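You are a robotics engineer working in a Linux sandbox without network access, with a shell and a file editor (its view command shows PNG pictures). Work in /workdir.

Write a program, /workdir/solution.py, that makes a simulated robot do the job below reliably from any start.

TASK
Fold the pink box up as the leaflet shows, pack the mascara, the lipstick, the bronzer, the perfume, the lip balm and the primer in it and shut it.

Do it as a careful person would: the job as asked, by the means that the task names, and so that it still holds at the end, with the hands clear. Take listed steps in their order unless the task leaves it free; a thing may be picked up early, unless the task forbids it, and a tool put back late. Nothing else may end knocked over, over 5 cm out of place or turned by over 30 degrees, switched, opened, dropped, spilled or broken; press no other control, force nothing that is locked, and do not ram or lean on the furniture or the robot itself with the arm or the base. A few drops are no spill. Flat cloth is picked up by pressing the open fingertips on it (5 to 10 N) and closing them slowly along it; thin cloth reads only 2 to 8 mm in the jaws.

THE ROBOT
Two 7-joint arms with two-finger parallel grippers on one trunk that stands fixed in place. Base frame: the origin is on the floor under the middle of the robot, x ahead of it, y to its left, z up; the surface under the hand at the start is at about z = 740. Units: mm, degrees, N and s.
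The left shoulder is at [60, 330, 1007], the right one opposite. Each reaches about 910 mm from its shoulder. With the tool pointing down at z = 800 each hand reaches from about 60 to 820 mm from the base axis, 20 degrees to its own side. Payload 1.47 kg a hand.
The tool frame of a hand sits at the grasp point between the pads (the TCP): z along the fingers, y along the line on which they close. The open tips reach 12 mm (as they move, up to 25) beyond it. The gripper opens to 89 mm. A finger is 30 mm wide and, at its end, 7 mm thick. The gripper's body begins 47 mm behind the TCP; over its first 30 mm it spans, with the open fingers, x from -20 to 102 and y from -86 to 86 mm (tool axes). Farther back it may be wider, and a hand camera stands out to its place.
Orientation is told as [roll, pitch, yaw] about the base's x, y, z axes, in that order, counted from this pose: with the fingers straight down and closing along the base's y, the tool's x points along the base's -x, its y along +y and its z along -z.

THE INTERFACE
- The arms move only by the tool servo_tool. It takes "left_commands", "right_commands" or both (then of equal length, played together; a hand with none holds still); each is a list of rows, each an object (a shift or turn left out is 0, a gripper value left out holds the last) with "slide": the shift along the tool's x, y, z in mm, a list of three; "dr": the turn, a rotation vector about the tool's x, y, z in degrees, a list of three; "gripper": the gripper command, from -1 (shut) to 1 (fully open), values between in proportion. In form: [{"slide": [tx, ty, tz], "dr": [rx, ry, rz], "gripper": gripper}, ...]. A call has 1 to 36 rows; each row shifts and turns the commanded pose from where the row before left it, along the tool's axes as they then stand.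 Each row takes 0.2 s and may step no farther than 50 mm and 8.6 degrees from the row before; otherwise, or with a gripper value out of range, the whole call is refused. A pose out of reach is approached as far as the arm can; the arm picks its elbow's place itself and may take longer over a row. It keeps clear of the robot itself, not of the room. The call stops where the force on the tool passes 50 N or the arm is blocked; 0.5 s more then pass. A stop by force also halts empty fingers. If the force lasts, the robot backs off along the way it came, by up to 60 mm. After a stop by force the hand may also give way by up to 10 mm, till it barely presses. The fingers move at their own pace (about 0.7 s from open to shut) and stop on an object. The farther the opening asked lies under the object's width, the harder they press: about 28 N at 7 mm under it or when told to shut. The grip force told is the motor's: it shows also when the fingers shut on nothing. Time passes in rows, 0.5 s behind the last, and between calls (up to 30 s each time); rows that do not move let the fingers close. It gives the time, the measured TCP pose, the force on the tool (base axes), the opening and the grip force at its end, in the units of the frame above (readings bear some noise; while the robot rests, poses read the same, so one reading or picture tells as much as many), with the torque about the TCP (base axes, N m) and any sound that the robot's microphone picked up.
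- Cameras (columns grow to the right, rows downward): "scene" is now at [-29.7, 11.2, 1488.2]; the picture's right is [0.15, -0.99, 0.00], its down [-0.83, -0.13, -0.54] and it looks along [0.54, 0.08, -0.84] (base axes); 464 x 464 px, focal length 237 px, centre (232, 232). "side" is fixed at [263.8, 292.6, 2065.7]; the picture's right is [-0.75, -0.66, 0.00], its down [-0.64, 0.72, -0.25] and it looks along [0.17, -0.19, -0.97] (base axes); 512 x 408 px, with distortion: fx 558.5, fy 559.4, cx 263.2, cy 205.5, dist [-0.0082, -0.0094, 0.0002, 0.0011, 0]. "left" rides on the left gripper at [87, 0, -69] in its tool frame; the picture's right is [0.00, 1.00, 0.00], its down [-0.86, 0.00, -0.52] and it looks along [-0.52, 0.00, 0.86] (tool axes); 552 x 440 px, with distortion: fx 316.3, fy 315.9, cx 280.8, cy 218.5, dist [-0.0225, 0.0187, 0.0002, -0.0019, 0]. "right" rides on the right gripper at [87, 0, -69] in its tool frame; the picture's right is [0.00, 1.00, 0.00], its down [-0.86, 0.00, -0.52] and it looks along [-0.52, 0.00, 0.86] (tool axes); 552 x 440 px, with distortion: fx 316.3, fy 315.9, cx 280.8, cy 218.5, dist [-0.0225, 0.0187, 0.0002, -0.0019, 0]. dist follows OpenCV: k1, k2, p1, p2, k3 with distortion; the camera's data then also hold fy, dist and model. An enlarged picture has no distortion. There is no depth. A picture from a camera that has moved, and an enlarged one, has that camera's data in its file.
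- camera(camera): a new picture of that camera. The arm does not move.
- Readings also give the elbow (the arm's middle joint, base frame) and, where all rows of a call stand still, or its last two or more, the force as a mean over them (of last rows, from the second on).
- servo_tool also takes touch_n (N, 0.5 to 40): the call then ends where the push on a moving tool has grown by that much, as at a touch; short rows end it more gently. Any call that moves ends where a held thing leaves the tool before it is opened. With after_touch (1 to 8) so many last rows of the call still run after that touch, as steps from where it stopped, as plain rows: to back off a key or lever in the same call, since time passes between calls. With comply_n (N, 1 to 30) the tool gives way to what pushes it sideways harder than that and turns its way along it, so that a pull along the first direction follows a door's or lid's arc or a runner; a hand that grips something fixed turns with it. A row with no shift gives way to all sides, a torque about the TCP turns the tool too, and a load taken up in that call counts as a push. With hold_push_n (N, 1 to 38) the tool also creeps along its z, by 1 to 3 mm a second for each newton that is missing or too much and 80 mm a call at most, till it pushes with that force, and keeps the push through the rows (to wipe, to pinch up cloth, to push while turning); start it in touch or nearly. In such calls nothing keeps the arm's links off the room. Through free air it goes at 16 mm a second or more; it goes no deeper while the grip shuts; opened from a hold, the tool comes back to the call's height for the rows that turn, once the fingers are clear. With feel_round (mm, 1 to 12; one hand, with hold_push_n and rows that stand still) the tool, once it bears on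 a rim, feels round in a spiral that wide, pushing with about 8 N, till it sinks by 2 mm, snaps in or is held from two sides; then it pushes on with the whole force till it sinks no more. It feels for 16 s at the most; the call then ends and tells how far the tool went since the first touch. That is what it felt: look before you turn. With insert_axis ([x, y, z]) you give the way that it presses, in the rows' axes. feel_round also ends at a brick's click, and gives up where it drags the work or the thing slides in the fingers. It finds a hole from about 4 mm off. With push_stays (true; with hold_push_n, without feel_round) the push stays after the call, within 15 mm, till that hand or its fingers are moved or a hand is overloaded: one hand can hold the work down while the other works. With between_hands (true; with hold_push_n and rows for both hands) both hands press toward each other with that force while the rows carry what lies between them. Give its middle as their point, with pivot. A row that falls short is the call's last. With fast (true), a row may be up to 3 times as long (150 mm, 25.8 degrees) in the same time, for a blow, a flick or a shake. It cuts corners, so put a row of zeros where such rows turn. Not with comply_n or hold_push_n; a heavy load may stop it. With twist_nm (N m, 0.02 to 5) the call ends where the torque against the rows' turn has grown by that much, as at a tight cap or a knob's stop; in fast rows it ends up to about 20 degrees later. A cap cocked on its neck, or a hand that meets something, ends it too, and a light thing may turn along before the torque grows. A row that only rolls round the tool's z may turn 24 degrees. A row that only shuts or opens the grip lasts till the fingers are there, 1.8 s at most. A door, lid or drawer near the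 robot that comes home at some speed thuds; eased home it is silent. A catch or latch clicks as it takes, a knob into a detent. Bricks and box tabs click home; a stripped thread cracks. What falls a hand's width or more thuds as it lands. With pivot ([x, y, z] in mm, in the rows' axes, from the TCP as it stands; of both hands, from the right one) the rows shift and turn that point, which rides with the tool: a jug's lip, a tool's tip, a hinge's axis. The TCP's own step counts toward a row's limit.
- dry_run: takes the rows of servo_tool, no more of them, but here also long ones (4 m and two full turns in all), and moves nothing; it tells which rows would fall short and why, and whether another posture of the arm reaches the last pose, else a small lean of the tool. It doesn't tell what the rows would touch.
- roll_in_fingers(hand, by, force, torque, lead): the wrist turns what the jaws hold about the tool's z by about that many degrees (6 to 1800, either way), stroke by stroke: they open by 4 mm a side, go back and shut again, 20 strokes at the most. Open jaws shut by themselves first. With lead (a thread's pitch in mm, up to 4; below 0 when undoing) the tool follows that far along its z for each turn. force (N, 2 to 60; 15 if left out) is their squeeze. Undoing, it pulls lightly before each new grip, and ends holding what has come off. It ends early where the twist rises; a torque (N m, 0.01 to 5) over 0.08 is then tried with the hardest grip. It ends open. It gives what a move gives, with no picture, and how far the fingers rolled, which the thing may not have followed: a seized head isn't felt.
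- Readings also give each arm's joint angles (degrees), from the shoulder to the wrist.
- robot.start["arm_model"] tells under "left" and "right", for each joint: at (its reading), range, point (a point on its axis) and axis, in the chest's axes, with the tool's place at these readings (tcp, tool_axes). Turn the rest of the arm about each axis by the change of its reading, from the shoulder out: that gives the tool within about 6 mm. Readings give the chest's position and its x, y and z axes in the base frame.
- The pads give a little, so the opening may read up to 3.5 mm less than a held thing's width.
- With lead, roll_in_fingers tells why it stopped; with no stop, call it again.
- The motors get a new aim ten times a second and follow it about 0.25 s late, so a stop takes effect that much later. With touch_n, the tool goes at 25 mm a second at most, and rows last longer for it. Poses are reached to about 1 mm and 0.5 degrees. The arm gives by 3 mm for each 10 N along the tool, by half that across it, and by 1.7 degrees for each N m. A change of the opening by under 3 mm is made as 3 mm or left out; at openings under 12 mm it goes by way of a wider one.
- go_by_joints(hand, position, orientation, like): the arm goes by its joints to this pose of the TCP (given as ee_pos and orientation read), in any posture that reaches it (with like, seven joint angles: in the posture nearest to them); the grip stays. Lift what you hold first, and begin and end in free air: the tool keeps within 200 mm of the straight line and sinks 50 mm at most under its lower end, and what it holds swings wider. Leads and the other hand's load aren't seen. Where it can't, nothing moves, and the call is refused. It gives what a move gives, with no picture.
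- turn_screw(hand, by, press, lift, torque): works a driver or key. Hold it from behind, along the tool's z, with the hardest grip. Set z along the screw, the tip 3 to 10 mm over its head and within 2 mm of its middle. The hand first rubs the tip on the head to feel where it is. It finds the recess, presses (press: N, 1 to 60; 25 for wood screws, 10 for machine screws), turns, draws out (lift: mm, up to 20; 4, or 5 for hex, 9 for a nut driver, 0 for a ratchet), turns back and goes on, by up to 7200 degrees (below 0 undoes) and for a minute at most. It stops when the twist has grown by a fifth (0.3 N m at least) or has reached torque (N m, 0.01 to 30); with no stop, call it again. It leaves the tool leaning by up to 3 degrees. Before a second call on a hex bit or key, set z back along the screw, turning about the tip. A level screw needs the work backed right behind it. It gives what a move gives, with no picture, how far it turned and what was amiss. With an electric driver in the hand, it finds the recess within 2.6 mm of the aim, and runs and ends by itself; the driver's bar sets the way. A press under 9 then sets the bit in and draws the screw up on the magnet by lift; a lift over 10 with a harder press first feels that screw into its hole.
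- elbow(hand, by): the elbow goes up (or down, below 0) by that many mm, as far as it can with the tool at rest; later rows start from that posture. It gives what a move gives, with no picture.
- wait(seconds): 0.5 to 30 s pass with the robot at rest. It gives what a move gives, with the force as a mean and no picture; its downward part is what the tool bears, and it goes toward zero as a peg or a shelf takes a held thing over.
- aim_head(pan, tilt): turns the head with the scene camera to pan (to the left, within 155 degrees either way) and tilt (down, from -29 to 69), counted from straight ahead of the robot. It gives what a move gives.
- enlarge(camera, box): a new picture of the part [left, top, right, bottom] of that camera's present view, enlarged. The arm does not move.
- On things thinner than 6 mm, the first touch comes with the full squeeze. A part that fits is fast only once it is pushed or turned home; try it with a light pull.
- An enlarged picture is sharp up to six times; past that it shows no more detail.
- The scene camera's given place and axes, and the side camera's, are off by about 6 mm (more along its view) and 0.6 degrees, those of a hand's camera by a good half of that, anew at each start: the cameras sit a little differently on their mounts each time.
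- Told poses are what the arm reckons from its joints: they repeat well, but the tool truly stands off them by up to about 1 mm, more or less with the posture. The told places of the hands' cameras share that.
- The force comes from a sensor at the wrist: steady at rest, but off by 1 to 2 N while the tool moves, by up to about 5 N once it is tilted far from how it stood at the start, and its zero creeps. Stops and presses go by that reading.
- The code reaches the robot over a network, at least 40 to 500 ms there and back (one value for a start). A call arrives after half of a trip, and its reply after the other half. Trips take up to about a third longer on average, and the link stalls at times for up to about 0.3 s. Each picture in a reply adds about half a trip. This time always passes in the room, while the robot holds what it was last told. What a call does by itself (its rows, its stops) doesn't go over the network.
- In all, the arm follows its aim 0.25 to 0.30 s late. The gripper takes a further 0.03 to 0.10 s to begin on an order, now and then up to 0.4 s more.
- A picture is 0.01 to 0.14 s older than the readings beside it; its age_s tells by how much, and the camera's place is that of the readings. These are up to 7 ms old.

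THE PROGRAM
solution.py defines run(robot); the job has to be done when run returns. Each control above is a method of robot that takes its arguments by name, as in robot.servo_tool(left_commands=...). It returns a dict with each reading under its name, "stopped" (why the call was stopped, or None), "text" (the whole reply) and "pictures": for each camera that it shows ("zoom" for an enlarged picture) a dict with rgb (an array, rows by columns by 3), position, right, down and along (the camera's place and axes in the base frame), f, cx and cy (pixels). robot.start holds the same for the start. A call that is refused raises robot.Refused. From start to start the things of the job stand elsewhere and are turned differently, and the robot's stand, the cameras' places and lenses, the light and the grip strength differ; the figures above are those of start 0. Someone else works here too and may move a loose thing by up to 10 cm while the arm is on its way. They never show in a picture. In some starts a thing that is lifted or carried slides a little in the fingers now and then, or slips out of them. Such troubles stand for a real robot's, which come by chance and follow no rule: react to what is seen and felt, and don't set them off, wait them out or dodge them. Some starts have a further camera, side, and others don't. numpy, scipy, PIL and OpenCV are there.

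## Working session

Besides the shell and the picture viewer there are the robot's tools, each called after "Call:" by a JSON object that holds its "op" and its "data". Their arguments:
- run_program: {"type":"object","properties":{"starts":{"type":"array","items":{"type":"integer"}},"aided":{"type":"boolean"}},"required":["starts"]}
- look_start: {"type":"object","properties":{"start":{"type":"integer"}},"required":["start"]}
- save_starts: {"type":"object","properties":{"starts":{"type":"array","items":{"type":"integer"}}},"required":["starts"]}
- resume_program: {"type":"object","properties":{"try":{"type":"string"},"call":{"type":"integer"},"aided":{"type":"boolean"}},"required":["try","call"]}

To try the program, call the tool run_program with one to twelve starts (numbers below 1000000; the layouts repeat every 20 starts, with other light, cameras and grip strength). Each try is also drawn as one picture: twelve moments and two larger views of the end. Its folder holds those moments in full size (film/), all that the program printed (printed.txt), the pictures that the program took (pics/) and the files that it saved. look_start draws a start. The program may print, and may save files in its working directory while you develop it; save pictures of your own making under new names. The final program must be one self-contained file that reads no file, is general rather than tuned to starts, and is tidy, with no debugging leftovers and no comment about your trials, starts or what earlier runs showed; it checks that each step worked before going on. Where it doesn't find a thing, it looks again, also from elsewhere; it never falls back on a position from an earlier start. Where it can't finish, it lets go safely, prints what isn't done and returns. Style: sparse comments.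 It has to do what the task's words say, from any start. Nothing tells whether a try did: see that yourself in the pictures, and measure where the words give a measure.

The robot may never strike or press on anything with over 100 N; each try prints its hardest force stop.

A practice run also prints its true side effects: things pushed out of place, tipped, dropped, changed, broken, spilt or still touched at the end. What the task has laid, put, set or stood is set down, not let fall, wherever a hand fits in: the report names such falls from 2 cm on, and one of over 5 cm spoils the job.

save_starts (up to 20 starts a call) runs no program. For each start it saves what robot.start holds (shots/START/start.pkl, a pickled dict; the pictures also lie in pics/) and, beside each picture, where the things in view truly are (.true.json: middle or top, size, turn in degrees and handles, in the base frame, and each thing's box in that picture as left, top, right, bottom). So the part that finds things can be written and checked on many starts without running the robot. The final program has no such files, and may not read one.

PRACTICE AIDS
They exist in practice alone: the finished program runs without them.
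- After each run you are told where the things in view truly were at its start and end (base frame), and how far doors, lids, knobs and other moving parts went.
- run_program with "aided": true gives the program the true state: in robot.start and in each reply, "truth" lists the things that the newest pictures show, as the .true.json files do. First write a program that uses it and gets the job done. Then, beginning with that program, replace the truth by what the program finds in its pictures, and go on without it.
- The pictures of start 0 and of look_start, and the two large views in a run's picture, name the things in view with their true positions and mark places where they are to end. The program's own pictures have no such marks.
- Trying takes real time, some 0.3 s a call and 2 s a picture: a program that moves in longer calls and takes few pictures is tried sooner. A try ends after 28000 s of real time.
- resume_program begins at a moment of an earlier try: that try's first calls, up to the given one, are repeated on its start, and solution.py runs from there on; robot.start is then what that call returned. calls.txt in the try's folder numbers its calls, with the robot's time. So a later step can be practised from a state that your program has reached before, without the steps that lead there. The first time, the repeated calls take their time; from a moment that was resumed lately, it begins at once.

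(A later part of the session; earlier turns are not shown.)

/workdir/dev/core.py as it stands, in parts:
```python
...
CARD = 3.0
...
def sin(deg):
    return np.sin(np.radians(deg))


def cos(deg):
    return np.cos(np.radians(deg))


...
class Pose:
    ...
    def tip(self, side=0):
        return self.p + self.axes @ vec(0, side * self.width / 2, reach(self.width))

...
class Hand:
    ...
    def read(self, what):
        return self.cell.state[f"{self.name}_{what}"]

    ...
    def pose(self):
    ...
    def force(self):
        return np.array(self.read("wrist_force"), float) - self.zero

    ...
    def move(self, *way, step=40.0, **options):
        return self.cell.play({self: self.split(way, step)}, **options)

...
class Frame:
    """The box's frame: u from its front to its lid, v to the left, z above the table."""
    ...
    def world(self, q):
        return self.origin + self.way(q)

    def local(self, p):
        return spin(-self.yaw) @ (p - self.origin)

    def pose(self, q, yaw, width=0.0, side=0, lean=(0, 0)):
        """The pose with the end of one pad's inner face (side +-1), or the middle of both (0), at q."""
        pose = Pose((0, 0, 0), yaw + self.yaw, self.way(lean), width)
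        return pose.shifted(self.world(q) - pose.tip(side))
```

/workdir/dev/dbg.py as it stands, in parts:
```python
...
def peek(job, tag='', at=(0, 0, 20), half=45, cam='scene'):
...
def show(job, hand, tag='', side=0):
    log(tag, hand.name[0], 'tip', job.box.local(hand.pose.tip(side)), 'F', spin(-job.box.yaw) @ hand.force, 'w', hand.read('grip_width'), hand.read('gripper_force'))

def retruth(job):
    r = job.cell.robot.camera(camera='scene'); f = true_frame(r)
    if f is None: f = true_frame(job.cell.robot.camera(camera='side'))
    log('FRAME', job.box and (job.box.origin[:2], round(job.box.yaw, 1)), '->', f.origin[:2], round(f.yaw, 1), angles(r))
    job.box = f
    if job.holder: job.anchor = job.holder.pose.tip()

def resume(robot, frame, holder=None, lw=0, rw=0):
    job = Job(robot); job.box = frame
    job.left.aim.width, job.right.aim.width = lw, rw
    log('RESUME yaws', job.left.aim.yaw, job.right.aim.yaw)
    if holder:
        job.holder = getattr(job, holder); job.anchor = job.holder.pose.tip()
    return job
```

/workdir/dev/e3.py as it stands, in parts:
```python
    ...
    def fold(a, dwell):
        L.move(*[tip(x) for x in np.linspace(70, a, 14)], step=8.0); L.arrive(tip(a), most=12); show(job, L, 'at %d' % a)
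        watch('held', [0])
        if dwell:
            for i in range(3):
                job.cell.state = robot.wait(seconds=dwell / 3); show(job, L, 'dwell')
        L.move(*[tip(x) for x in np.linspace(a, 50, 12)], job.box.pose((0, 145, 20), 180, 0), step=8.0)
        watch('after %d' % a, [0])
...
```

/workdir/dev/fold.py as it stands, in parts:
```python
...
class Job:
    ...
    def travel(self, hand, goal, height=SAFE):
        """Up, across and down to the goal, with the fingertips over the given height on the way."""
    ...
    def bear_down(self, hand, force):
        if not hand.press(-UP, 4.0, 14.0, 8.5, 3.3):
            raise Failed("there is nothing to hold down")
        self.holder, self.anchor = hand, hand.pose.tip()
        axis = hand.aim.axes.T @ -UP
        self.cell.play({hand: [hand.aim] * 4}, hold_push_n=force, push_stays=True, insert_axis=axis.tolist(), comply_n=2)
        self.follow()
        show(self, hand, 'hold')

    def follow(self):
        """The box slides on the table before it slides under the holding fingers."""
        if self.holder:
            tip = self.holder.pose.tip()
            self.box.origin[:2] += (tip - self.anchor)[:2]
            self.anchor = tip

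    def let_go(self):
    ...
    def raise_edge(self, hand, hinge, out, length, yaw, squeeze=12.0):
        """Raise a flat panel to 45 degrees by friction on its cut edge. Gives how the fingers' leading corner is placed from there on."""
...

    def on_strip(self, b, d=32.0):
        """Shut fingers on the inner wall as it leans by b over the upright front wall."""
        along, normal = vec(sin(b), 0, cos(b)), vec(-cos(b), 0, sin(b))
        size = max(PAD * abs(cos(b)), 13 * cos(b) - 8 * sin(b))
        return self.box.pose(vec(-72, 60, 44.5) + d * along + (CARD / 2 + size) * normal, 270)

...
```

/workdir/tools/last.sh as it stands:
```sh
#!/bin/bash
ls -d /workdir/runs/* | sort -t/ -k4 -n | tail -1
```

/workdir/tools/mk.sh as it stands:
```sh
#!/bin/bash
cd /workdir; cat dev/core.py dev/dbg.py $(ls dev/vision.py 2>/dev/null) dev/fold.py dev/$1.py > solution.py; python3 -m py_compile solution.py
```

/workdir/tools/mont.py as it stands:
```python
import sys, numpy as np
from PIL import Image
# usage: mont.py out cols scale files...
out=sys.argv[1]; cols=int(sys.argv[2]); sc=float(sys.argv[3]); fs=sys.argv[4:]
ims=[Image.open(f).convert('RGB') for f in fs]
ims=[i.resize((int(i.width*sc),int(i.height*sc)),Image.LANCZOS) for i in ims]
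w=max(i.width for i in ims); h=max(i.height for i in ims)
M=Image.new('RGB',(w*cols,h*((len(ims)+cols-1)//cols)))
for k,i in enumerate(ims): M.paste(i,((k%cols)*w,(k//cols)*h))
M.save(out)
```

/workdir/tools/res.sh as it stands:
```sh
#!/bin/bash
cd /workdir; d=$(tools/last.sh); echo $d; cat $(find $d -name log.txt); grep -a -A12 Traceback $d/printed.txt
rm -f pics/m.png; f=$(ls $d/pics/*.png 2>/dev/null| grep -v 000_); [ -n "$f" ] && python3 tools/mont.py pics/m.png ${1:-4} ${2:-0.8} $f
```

View /workdir/pics/m.png

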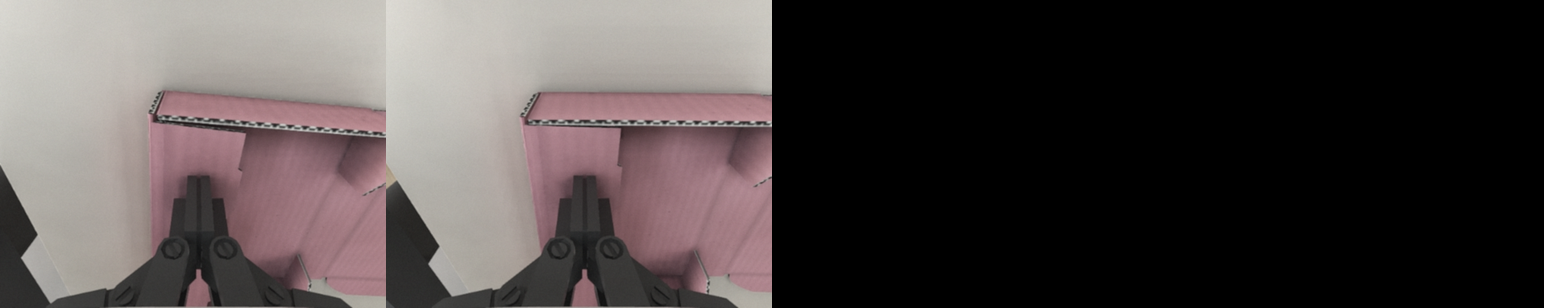

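```bash
cd /workdir; python3 - <<'EOF'
s=open('dev/fold.py').read()
old=s[s.index("    def on_strip("):]
new='''    def raise_front(self):
        hand = self.left
        corner = self.raise_edge(hand, (-72, -50), (-1, 0), 89.0, 180, 10.0)
        def lift(a):
            z = np.interp(a, [45, 65], [89, 74]) * sin(a) + CARD / 2 * (1 - cos(a))
            return corner(89 * cos(a) + CARD / 2, z, slack=np.interp(a, [45, 65], [1, 0]))
        hand.move(*[lift(a) for a in (50, 55, 60, 65)], step=8.0)
        show(self, hand, 'up'); peek(self, 'up', cam='left')
        hand.move(corner(60, 52), corner(85, 30), corner(100, 22), step=12.0)
        peek(self, 'free', cam='left')

    def roll_front(self):
        """One finger rolls the strip over the ears while the other keeps the left side upright."""
        hand, width = self.left, 86.0
        def fingers(u, z, v_outer, z_outer):
            lean = np.degrees(np.arcsin((z - z_outer) / width))
            return self.box.pose((u, v_outer, z_outer), 180, width, -1, (0, lean))
        def stage(tag, way, hand=hand):
            hand.move(*[fingers(*q) for q in way], step=6.0); self.follow(); show(self, hand, tag, 1); peek(self, tag, cam=hand.name)
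        self.follow()
        self.travel(hand, fingers(-188, 14, 128, 10), 60)
        stage('up', [(-163, 16, 128, 10), (-148, 38, 128, 20), (-128, 58, 128, 28), (-105, 69, 128, 32), (-80, 73, 126, 34)])
        stage('side', [(-74, 73, 112, 34), (-68, 72, 99, 33)])
        stage('55', [(-60, 70, 99, 32), (-50, 68, 99, 30)])
        stage('75', [(-40, 63, 99, 28), (-30, 55, 99, 25)])
        stage('95', [(-24, 47, 99, 22), (-21, 41, 99, 20)])
        if hand.force[2] > 22: return
        stage('120', [(-22, 34, 99, 18), (-24, 28, 99, 16)])
        if hand.force[2] > 22: return
        stage('150', [(-28, 21, 99, 14), (-33, 16, 99, 12)])
        stage('170', [(-39, 12, 99, 11), (-45, 10, 99, 10)])
        stage('180', [(-50, 10, 99, 10)])
        stage('190', [(-55, 10, 99, 10)])
'''
s=s.replace(old,new)
s=s.replace('''            tip = self.holder.pose.tip()
            self.box.origin[:2] += (tip - self.anchor)[:2]
            self.anchor = tip
''','''            now = self.holder.pose
            at = self.box.local(self.anchor.tip())
            self.box.yaw += now.yaw - self.anchor.yaw
            self.box.origin[:2] += (now.tip() - self.box.world(at))[:2]
            self.anchor = now
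''')
s=s.replace("self.holder, self.anchor = hand, hand.pose.tip()","self.holder, self.anchor = hand, hand.pose")
open('dev/fold.py','w').write(s)
s=open('dev/dbg.py').read()
s=s.replace("job.anchor = job.holder.pose.tip()","job.anchor = job.holder.pose")
open('dev/dbg.py','w').write(s)
EOF
cat > dev/e5.py <<'EOF'

def run(robot):
    job = resume(robot, Frame(451.2, 217.8, 0), 'right', 0, 0)
    L, R = job.left, job.right
    job.let_go_wall() if 0 else None
    job.raise_front(); retruth(job)
    job.roll_front()
EOF
sed -i 's/(-72, -50), (-1, 0), 89.0/(-72, -40), (-1, 0), 89.0/' dev/fold.py
tools/mk.sh e5
```

```text
(no output)
```

Call:
{"op": "resume_program", "data": {"try": "036_start0", "call": 92, "aided": true}}

```text
start 0: the program ran to its end; ended at 237 s after 43 calls; force stops 0; side effects: sample box inner is still touched; sample box right side is still touched; sample box left side is still touched; picture: runs/040_start0/film.png
truly, at the start (base frame, mm): pink box middle [430.0, 180.0, 741.0], turned -91.0 degrees; mascara middle [505.0, -78.0, 757.0], turned -105.0 degrees; pink box inside top [431.0, 180.0, 743.0], turned -91.0 degrees; lipstick middle [582.0, -86.0, 758.0], turned -105.0 degrees; bronzer middle [425.0, -30.0, 757.0], turned -105.0 degrees; perfume middle [558.0, -177.0, 761.0], turned -105.0 degrees; lip balm middle [460.0, -163.0, 758.0], turned -105.0 degrees; primer middle [398.0, -122.0, 760.0], turned -105.0 degrees; pink box right side middle [428.0, 57.0, 741.0], turned to 0.0 degrees (shut 90.0, open 0.0); pink box back wall middle [523.0, 179.0, 741.0], turned to -0.0 degrees (shut 90.0, open 0.0); pink box right back ear middle [521.0, 56.0, 741.0], turned to 0.0 degrees (shut 90.0, open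 0.0); pink box front wall middle [336.0, 181.0, 741.0], turned to -0.0 degrees (shut 90.0, open 0.0); pink box right front ear middle [333.0, 58.0, 741.0], turned to 0.0 degrees (shut 90.0, open 0.0); pink box wall top middle [311.0, 181.0, 741.0], turned to -0.0 degrees (shut 90.0, open 0.0); small work board middle [486.0, -104.0, 744.0], turned -105.0 degrees; pink box inner wall middle [287.0, 181.0, 741.0], turned to -0.0 degrees (shut 90.0, open 0.0)
truly, at the end (base frame, mm): pink box middle [447.0, 214.0, 741.0], turned -87.0 degrees; mascara middle [505.0, -78.0, 757.0], turned -105.0 degrees; pink box inside top [449.0, 215.0, 743.0], turned -87.0 degrees; lipstick middle [582.0, -86.0, 758.0], turned -105.0 degrees; bronzer middle [425.0, -30.0, 757.0], turned -105.0 degrees; perfume middle [558.0, -177.0, 761.0], turned -105.0 degrees; lip balm middle [460.0, -163.0, 758.0], turned -105.0 degrees; primer middle [398.0, -122.0, 760.0], turned -105.0 degrees; pink box right side middle [453.0, 113.0, 763.0], turned to 89.4 degrees (shut 90.0, open 0.0); pink box left front ear middle [374.0, 285.0, 763.0], turned to 89.5 degrees (shut 90.0, open 0.0); pink box left side middle [441.0, 316.0, 763.0], turned to 90.5 degrees (shut 90.0, open 0.0); pink box right back ear middle [520.0, 141.0, 763.0], turned to 89.3 degrees (shut 90.0, open 0.0); pink box inner wall middle [385.0, 211.0, 766.0], turned to 97.4 degrees (shut 90.0, open 0.0); pink box front wall middle [375.0, 210.0, 763.0], turned to 88.9 degrees (shut 90.0, open 0.0); pink box wall top middle [378.0, 211.0, 786.0], turned to 73.6 degrees (shut 90.0, open 0.0); pink box right front ear middle [383.0, 136.0, 763.0], turned to 89.5 degrees (shut 90.0, open 0.0)
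truly, parts that move: pink box right side turns from 90 (shut) to 0 (open) degrees: 0 at the start, 0 to 89.4 on the way, 89.4 at the end; pink box back wall turns from 90 (shut) to 0 (open) degrees: -0 at the start, -0 to -0 on the way, 0 at the end; pink box right back ear turns from 90 (shut) to 0 (open) degrees: 0 at the start, 0 to 89.3 on the way, 89.3 at the end; pink box front wall turns from 90 (shut) to 0 (open) degrees: -0 at the start, -0 to 90.9 on the way, 88.9 at the end; pink box right front ear turns from 90 (shut) to 0 (open) degrees: 0 at the start, 0 to 98.8 on the way, 89.5 at the end; pink box wall top turns from 90 (shut) to 0 (open) degrees: -0 at the start, -0.6 to 74.6 on the way, 73.6 at the end; pink box inner wall turns from 90 (shut) to 0 (open) degrees: -0 at the start, -0.6 to 97.4 on the way, 97.4 at the end; pink box left side turns from 90 (shut) to 0 (open) degrees: 71.4 at the start, 71.4 to 92.1 on the way, 90.5 at the end
```

```bash
cd /workdir; tools/res.sh 4 0.7; tail -14 $(tools/last.sh)/calls.txt
```

```text
/workdir/runs/040_start0
RESUME yaws 270.0 -179.9952001666694
table l tip [-181.8  -40.3   -0.6] F [-0.1  0.2  2.7] w 0.0 22.6
edge l tip [-179.7  -40.    -0.5] F [-13.3  -1.1   6.7] w 0.0 21.9
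felt 3.172641862800617
lifted l tip [-147.   -40.9   62.8] F [0.3 0.  0. ] w 0.0 22.3
table l tip [-182.6  -40.5   -0.5] F [-0.9  1.1  4.4] w 0.0 22.9
edge l tip [-179.2  -40.    -0.3] F [-14.7  -2.4   6.2] w 0.0 21.4
felt 2.70738020080654
lifted l tip [-149.4  -40.5   62.3] F [-6.3  1.1  2.9] w 0.0 22.3
up l tip [-130.8  -40.5   69.4] F [-4.5 -0.9  3.7] w 0.0 22.2
SEE up t=209 bwall=0 fwall=29 innerwall=14 Lfear=89 Rbear=89 Rfear=89 Rside=88 walltop=41 [([457.0, 219.0, 741.0], -91.0, 0)]
SEE free t=211 bwall=0 fwall=12 innerwall=1 Rbear=89 Rfear=89 Rlidwing=0 Rside=88 walltop=18 [([457.0, 219.0, 741.0], -91.0, 0)]
FRAME (array([455. , 218.2]), -0.7) -> [457. 219.] -1.1 bwall=0 fwall=12 innerwall=1 Rbear=89 Rfear=89 Rlidwing=0 Rside=88 walltop=18
up l tip [-79.8  48.9  73.4] F [-1.9  1.1 -0.4] w 85.7 0.2
SEE up t=222 fwall=82 innerwall=6 Lfear=89 Lside=71 Rbear=89 Rfear=89 Rside=88 walltop=28 [([457.0, 219.0, 741.0], -91.0, 0)]
side l tip [-68.3  24.4  73.6] F [-5.5  9.2  1.3] w 87.6 4.7
SEE side t=223 fwall=91 innerwall=5 Lfear=90 Lside=90 Rbear=89 Rfear=90 Rside=88 walltop=29 [([457.0, 219.0, 742.0], -91.0, 0)]
55 l tip [-53.7  24.   68.7] F [-8.7  8.5  0.9] w 87.6 5.5
SEE 55 t=225 fwall=91 innerwall=11 Lfear=99 Lside=90 Rbear=89 Rfear=99 Rside=88 walltop=43 [([459.0, 218.0, 741.0], -92.0, 0)]
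75 l tip [-31.5  19.9  58.3] F [-5.5  7.3  3.7] w 87.6 5.4
SEE 75 t=227 fwall=91 innerwall=11 Lfear=100 Lside=92 Rbear=89 Rfear=96 Rside=89 walltop=63 [([460.0, 218.0, 741.0], -92.0, 0)]
95 l tip [-22.2  17.5  44.9] F [-7.   7.5  8.7] w 87.6 7.7
SEE 95 t=228 fwall=90 innerwall=26 Lfear=100 Lside=92 Rbear=89 Rfear=90 Rside=89 walltop=69 [([460.0, 218.0, 741.0], -92.0, 0)]
120 l tip [-21.3  15.4  34.1] F [-2.4  6.  11.6] w 88.3 9.9
SEE 120 t=230 fwall=90 innerwall=44 Lfear=90 Lside=92 Rbear=89 Rfear=90 Rside=89 walltop=71 [([460.0, 218.0, 741.0], -92.0, 0)]
150 l tip [-25.3  15.3  23. ] F [3.7 6.4 9. ] w 88.1 7.9
SEE 150 t=231 fwall=90 innerwall=62 Lfear=90 Lside=92 Rbear=89 Rfear=90 Rside=89 walltop=72 [([458.0, 217.0, 741.0], -91.0, 0)]
170 l tip [-36.3  16.   13.9] F [4.6 4.5 3.2] w 87.1 2.6
SEE 170 t=233 fwall=87 innerwall=82 Lfear=90 Lside=92 Rbear=89 Rfear=89 Rside=89 walltop=75 [([454.0, 216.0, 741.0], -89.0, 0)]
180 l tip [-40.6  15.8  13.2] F [6.8 5.6 0.2] w 86.4 1.0
SEE 180 t=234 fwall=88 innerwall=87 Lfear=90 Lside=92 Rbear=89 Rfear=89 Rside=89 walltop=75 [([450.0, 215.0, 741.0], -88.0, 0)]
   # stopped in row 2 (left hand): the held thing left the tool; the commanded pose is now the measured one
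190 l tip [-48.6  14.1  12.6] F [8.5 4.2 3.3] w 86.9 2.9
SEE 190 t=237 fwall=89 innerwall=97 Lfear=90 Lside=90 Rbear=89 Rfear=90 Rside=89 walltop=74 [([447.0, 214.0, 741.0], -87.0, 0)]
122 226.7 s camera
123 228.4 s servo_tool
124 228.5 s camera
125 229.5 s servo_tool
126 229.6 s camera
127 231.0 s servo_tool
128 231.1 s camera
129 233.1 s servo_tool
130 233.1 s camera
131 234.2 s servo_tool
132 234.2 s camera
133 235.8 s servo_tool
134 236.8 s servo_tool
135 236.8 s camera
```

View /workdir/pics/m.png

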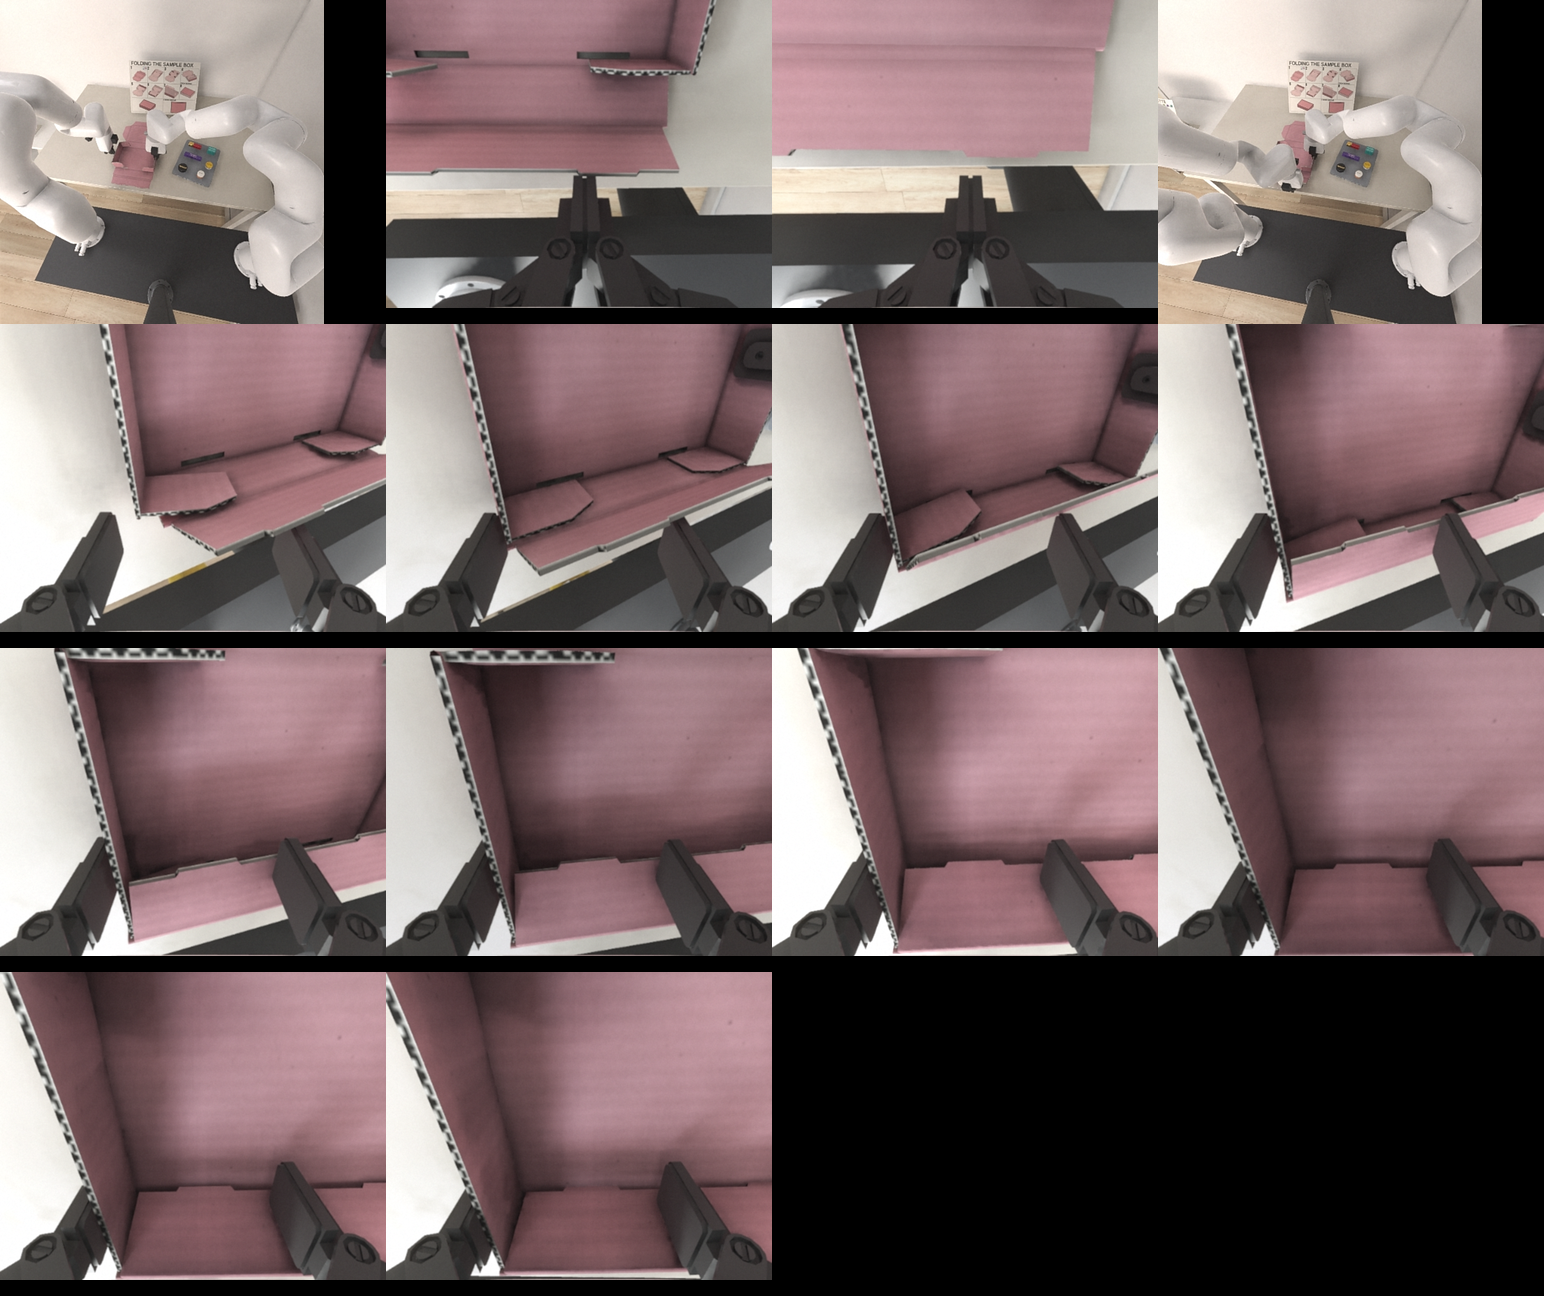

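```bash
cd /workdir && cat dev/core.py dev/dbg.py && cat tools/mk.sh tools/res.sh
```

```text
import re

import numpy as np
import cv2
from scipy.spatial.transform import Rotation

TABLE = 740.0
CARD = 3.0
R_DOWN = np.diag([-1.0, 1.0, -1.0])
UP = np.array([0.0, 0.0, 1.0])


class Failed(Exception):
    pass


def vec(*a):
    return np.array(a, float)


def sin(deg):
    return np.sin(np.radians(deg))


def cos(deg):
    return np.cos(np.radians(deg))


def norm(a):
    return float(np.linalg.norm(a))


def wrap(deg):
    return (deg + 180.0) % 360.0 - 180.0


def turn(rotvec):
    return Rotation.from_rotvec(rotvec, degrees=True).as_matrix()


def spin(deg):
    return turn([0.0, 0.0, deg])


def reach(width):
    """How far the fingertips stand beyond the TCP at this opening."""
    return np.sqrt(56.7 ** 2 - ((width - 17.0) / 2) ** 2) - 31.6


class Pose:
    """TCP position, unwrapped yaw, the lean of the hand's top (degrees along x, y) and the opening."""

    def __init__(self, p, yaw, lean=(0, 0), width=0.0):
        self.p, self.yaw, self.lean, self.width = np.array(p, float), float(yaw), np.array(lean[:2], float), float(width)

    @property
    def axes(self):
        return turn([-self.lean[1], self.lean[0], 0.0]) @ spin(self.yaw) @ R_DOWN

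    def tip(self, side=0):
        return self.p + self.axes @ vec(0, side * self.width / 2, reach(self.width))

    def shifted(self, d):
        return Pose(self.p + d, self.yaw, self.lean, self.width)

    def opened(self, width):
        return Pose(self.p, self.yaw, self.lean, width)

    def toward(self, other, t):
        return Pose(self.p + t * (other.p - self.p), self.yaw + t * (other.yaw - self.yaw),
                    self.lean + t * (other.lean - self.lean), other.width)


class Hand:
    def __init__(self, cell, name):
        self.cell, self.name = cell, name
        self.sign = 1 if name == "left" else -1
        self.zero = np.zeros(3)
        self.aim = None
        self.aim = self.pose

    def read(self, what):
        return self.cell.state[f"{self.name}_{what}"]

    @property
    def pose(self):
        p = np.array(self.read("ee_pos"), float)
        R = Rotation.from_euler("xyz", self.read("orientation"), degrees=True).as_matrix()
        top = R[:, 2]
        lean = top[:2] / max(norm(top[:2]), 1e-9) * np.degrees(np.arccos(np.clip(top[2], -1, 1)))
        flat = turn([-lean[1], lean[0], 0.0]).T @ R
        yaw = np.degrees(np.arctan2(flat[1, 0], flat[0, 0]))
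        near = self.aim.yaw if self.aim else self.sign * (165 + self.read("joint angles")[6])
        return Pose(p, near + wrap(yaw - near), lean, self.read("grip_width"))

    @property
    def force(self):
        return np.array(self.read("wrist_force"), float) - self.zero

    def tare(self):
        self.zero = np.array(self.read("wrist_force"), float)

    def sync(self):
        self.aim = self.pose.opened(self.aim.width)

    def split(self, way, step):
        out, last = [], self.aim
        for goal in way:
            angle = abs(goal.yaw - last.yaw) + norm(goal.lean - last.lean)
            n = int(max(1, np.ceil(norm(goal.p - last.p) / step - 1e-6), np.ceil(angle / 8.4)))
            out += [last.toward(goal, (i + 1) / n) for i in range(n)]
            last = goal
        return out

    def rows(self, poses):
        out, last = [], self.aim
        for q in poses:
            R = last.axes
            out.append({"slide": (R.T @ (q.p - last.p)).tolist(),
                        "dr": Rotation.from_matrix(R.T @ q.axes).as_rotvec(degrees=True).tolist(),
                        "gripper": float(np.clip(q.width / 44.5 - 1, -1, 1))})
            last = q
        return out

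    def move(self, *way, step=40.0, **options):
        return self.cell.play({self: self.split(way, step)}, **options)

    def shift(self, d, **options):
        return self.move(self.aim.shifted(d), **options)

    def press(self, d, force, most, first=0.0, stiffness=2.0):
        """Go along d, by the given way at most, till the steady push there is about the force."""
        gone, step = 0.0, first
        while True:
            if step:
                self.shift(step * d, step=2.5)
                gone += step
            missing = force + self.force @ d
            if missing < 1.0:
                return True
            step = min(most - gone, 4.0, max(missing / stiffness, 2.0 if missing > force - 1.0 else 0.0))
            if step < 0.2:
                return False

    def arrive(self, goal, within=0.6, most=25.0):
        """Make up for the arm's give until the tool really stands at the goal."""
        for _ in range(4):
            miss = goal.p - self.pose.p
            if norm(miss) < within or norm(self.force) > most:
                break
            self.shift(miss * min(1.0, 6.0 / norm(miss)), step=3.0)


class Cell:
    def __init__(self, robot):
        self.robot, self.state = robot, robot.start
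        self.left, self.right = Hand(self, "left"), Hand(self, "right")

    def play(self, plan, carrying=False, **options):
        """Run the hands through their lists of poses; gives the reason of a stop, if any."""
        count, first = max(len(poses) for poses in plan.values()), 0
        while first < count:
            last = min(first + 36, count)
            part = {hand: (poses + [poses[-1]] * count)[first:last] for hand, poses in plan.items()}
            self.state = self.robot.servo_tool(**{f"{hand.name}_commands": hand.rows(poses) for hand, poses in part.items()}, **options)
            stopped, text = self.state["stopped"], self.state["text"]
            short = "out of reach" in text
            note(self)
            for hand in (self.left, self.right):
                if hand in part:
                    hand.aim = part[hand][-1]
                if stopped or short or hand not in part or "hold_push_n" in options:
                    hand.sync()
            if short and not stopped:
                raise Failed("a pose is out of reach")
            if stopped and (carrying or "held thing" not in stopped):
                return stopped
            if stopped:
                row = re.search(r"in row (\d+)", text)
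                done = first + (int(row.group(1)) - 1 if row else last - first - 1)
                plan = {hand: hand.split(poses[min(done, len(poses) - 1):][:1], 10.0) + poses[done + 1:] for hand, poses in plan.items()}
                count, last = max(len(poses) for poses in plan.values()), 0
            first = last
        return None


class Frame:
    """The box's frame: u from its front to its lid, v to the left, z above the table."""

    def __init__(self, x, y, yaw):
        self.origin, self.yaw = vec(x, y, TABLE), float(yaw)

    def toward(self, other, t):
        return Frame(*(self.origin + t * (other.origin - self.origin))[:2], self.yaw + t * (other.yaw - self.yaw))

    def way(self, d):
        return spin(self.yaw) @ vec(*d, *[0] * (3 - len(d)))

    def world(self, q):
        return self.origin + self.way(q)

    def local(self, p):
        return spin(-self.yaw) @ (p - self.origin)

    def pose(self, q, yaw, width=0.0, side=0, lean=(0, 0)):
        """The pose with the end of one pad's inner face (side +-1), or the middle of both (0), at q."""
        pose = Pose((0, 0, 0), yaw + self.yaw, self.way(lean), width)
        return pose.shifted(self.world(q) - pose.tip(side))

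np.set_printoptions(suppress=True, precision=1)
NCALL = [0]
def log(*a):
    with open('log.txt', 'a') as f: print(*a, file=f)
def note(cell):
    t = cell.state['text']
    extra = [l for l in t.split('\n') if not l.startswith(('clock', 'left_', 'right_', 'chest', 'head', 'stops so', 'left joints', 'right joints')) and 'changed by as much as was asked' not in l]
    if extra: log('   #', ' | '.join(e[:160] for e in extra))
SH = {'right': 'R', 'left': 'L', 'back': 'b', 'front': 'f'}
def angles(r):
    return ' '.join('%s=%.0f' % (''.join(SH.get(w, w) for w in t['name'][9:].split()), t['now']) for t in sorted(r.get('truth', []), key=lambda t: t['name']) if 'now' in t)
def boxof(r):
    return [(t['centre'], t['yaw'], t['tilt']) for t in r.get('truth', []) if t['name'] == 'pink box']
def pinhole(cam, P):
    d = np.asarray(P, float) - np.array(cam['position'])
    z = d @ np.array(cam['along'])
    return np.stack([cam['cx'] + cam['f'] * (d @ np.array(cam['right'])) / z, cam['cy'] + cam.get('fy', cam['f']) * (d @ np.array(cam['down'])) / z], -1)
CAMS = {}
def peek(job, tag='', at=(0, 0, 20), half=45, cam='scene'):
    robot = job.cell.robot
    if cam in ('left', 'right'):
        r = robot.camera(camera=cam)
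    else:
        if cam not in CAMS: CAMS[cam] = robot.start['pictures'].get(cam) or robot.camera(camera=cam)['pictures'][cam]
        u, v = pinhole(CAMS[cam], job.box.world(at))
        r = robot.enlarge(camera=cam, box=[int(u - half), int(v - half), int(u + half), int(v + half)])
    log('SEE', tag, 't=%.0f' % job.cell.state['clock'], angles(r), boxof(r))
    return r
def true_frame(r):
    for t in r.get('truth', []):
        if t['name'] == 'pink box':
            c = t['centre']; yaw = t['yaw'] + 90
            for s in r['truth']:
                if s['name'] in ('pink box front wall', 'pink box back wall'):
                    a = np.array(s['axis']); a = a * np.sign(a[1]); yaw = (yaw + 2 * np.degrees(np.arctan2(-a[0], a[1]))) / 3; break
            return Frame(c[0], c[1], yaw)
def show(job, hand, tag='', side=0):
    log(tag, hand.name[0], 'tip', job.box.local(hand.pose.tip(side)), 'F', spin(-job.box.yaw) @ hand.force, 'w', hand.read('grip_width'), hand.read('gripper_force'))

def retruth(job):
    r = job.cell.robot.camera(camera='scene'); f = true_frame(r)
    if f is None: f = true_frame(job.cell.robot.camera(camera='side'))
    log('FRAME', job.box and (job.box.origin[:2], round(job.box.yaw, 1)), '->', f.origin[:2], round(f.yaw, 1), angles(r))
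    job.box = f
    if job.holder: job.anchor = job.holder.pose

def resume(robot, frame, holder=None, lw=0, rw=0):
    job = Job(robot); job.box = frame
    job.left.aim.width, job.right.aim.width = lw, rw
    log('RESUME yaws', job.left.aim.yaw, job.right.aim.yaw)
    if holder:
        job.holder = getattr(job, holder); job.anchor = job.holder.pose
    return job
#!/bin/bash
cd /workdir; cat dev/core.py dev/dbg.py $(ls dev/vision.py 2>/dev/null) dev/fold.py dev/$1.py > solution.py; python3 -m py_compile solution.py
#!/bin/bash
cd /workdir; d=$(tools/last.sh); echo $d; cat $(find $d -name log.txt); grep -a -A12 Traceback $d/printed.txt
rm -f pics/m.png; f=$(ls $d/pics/*.png 2>/dev/null| grep -v 000_); [ -n "$f" ] && python3 tools/mont.py pics/m.png ${1:-4} ${2:-0.8} $f
```

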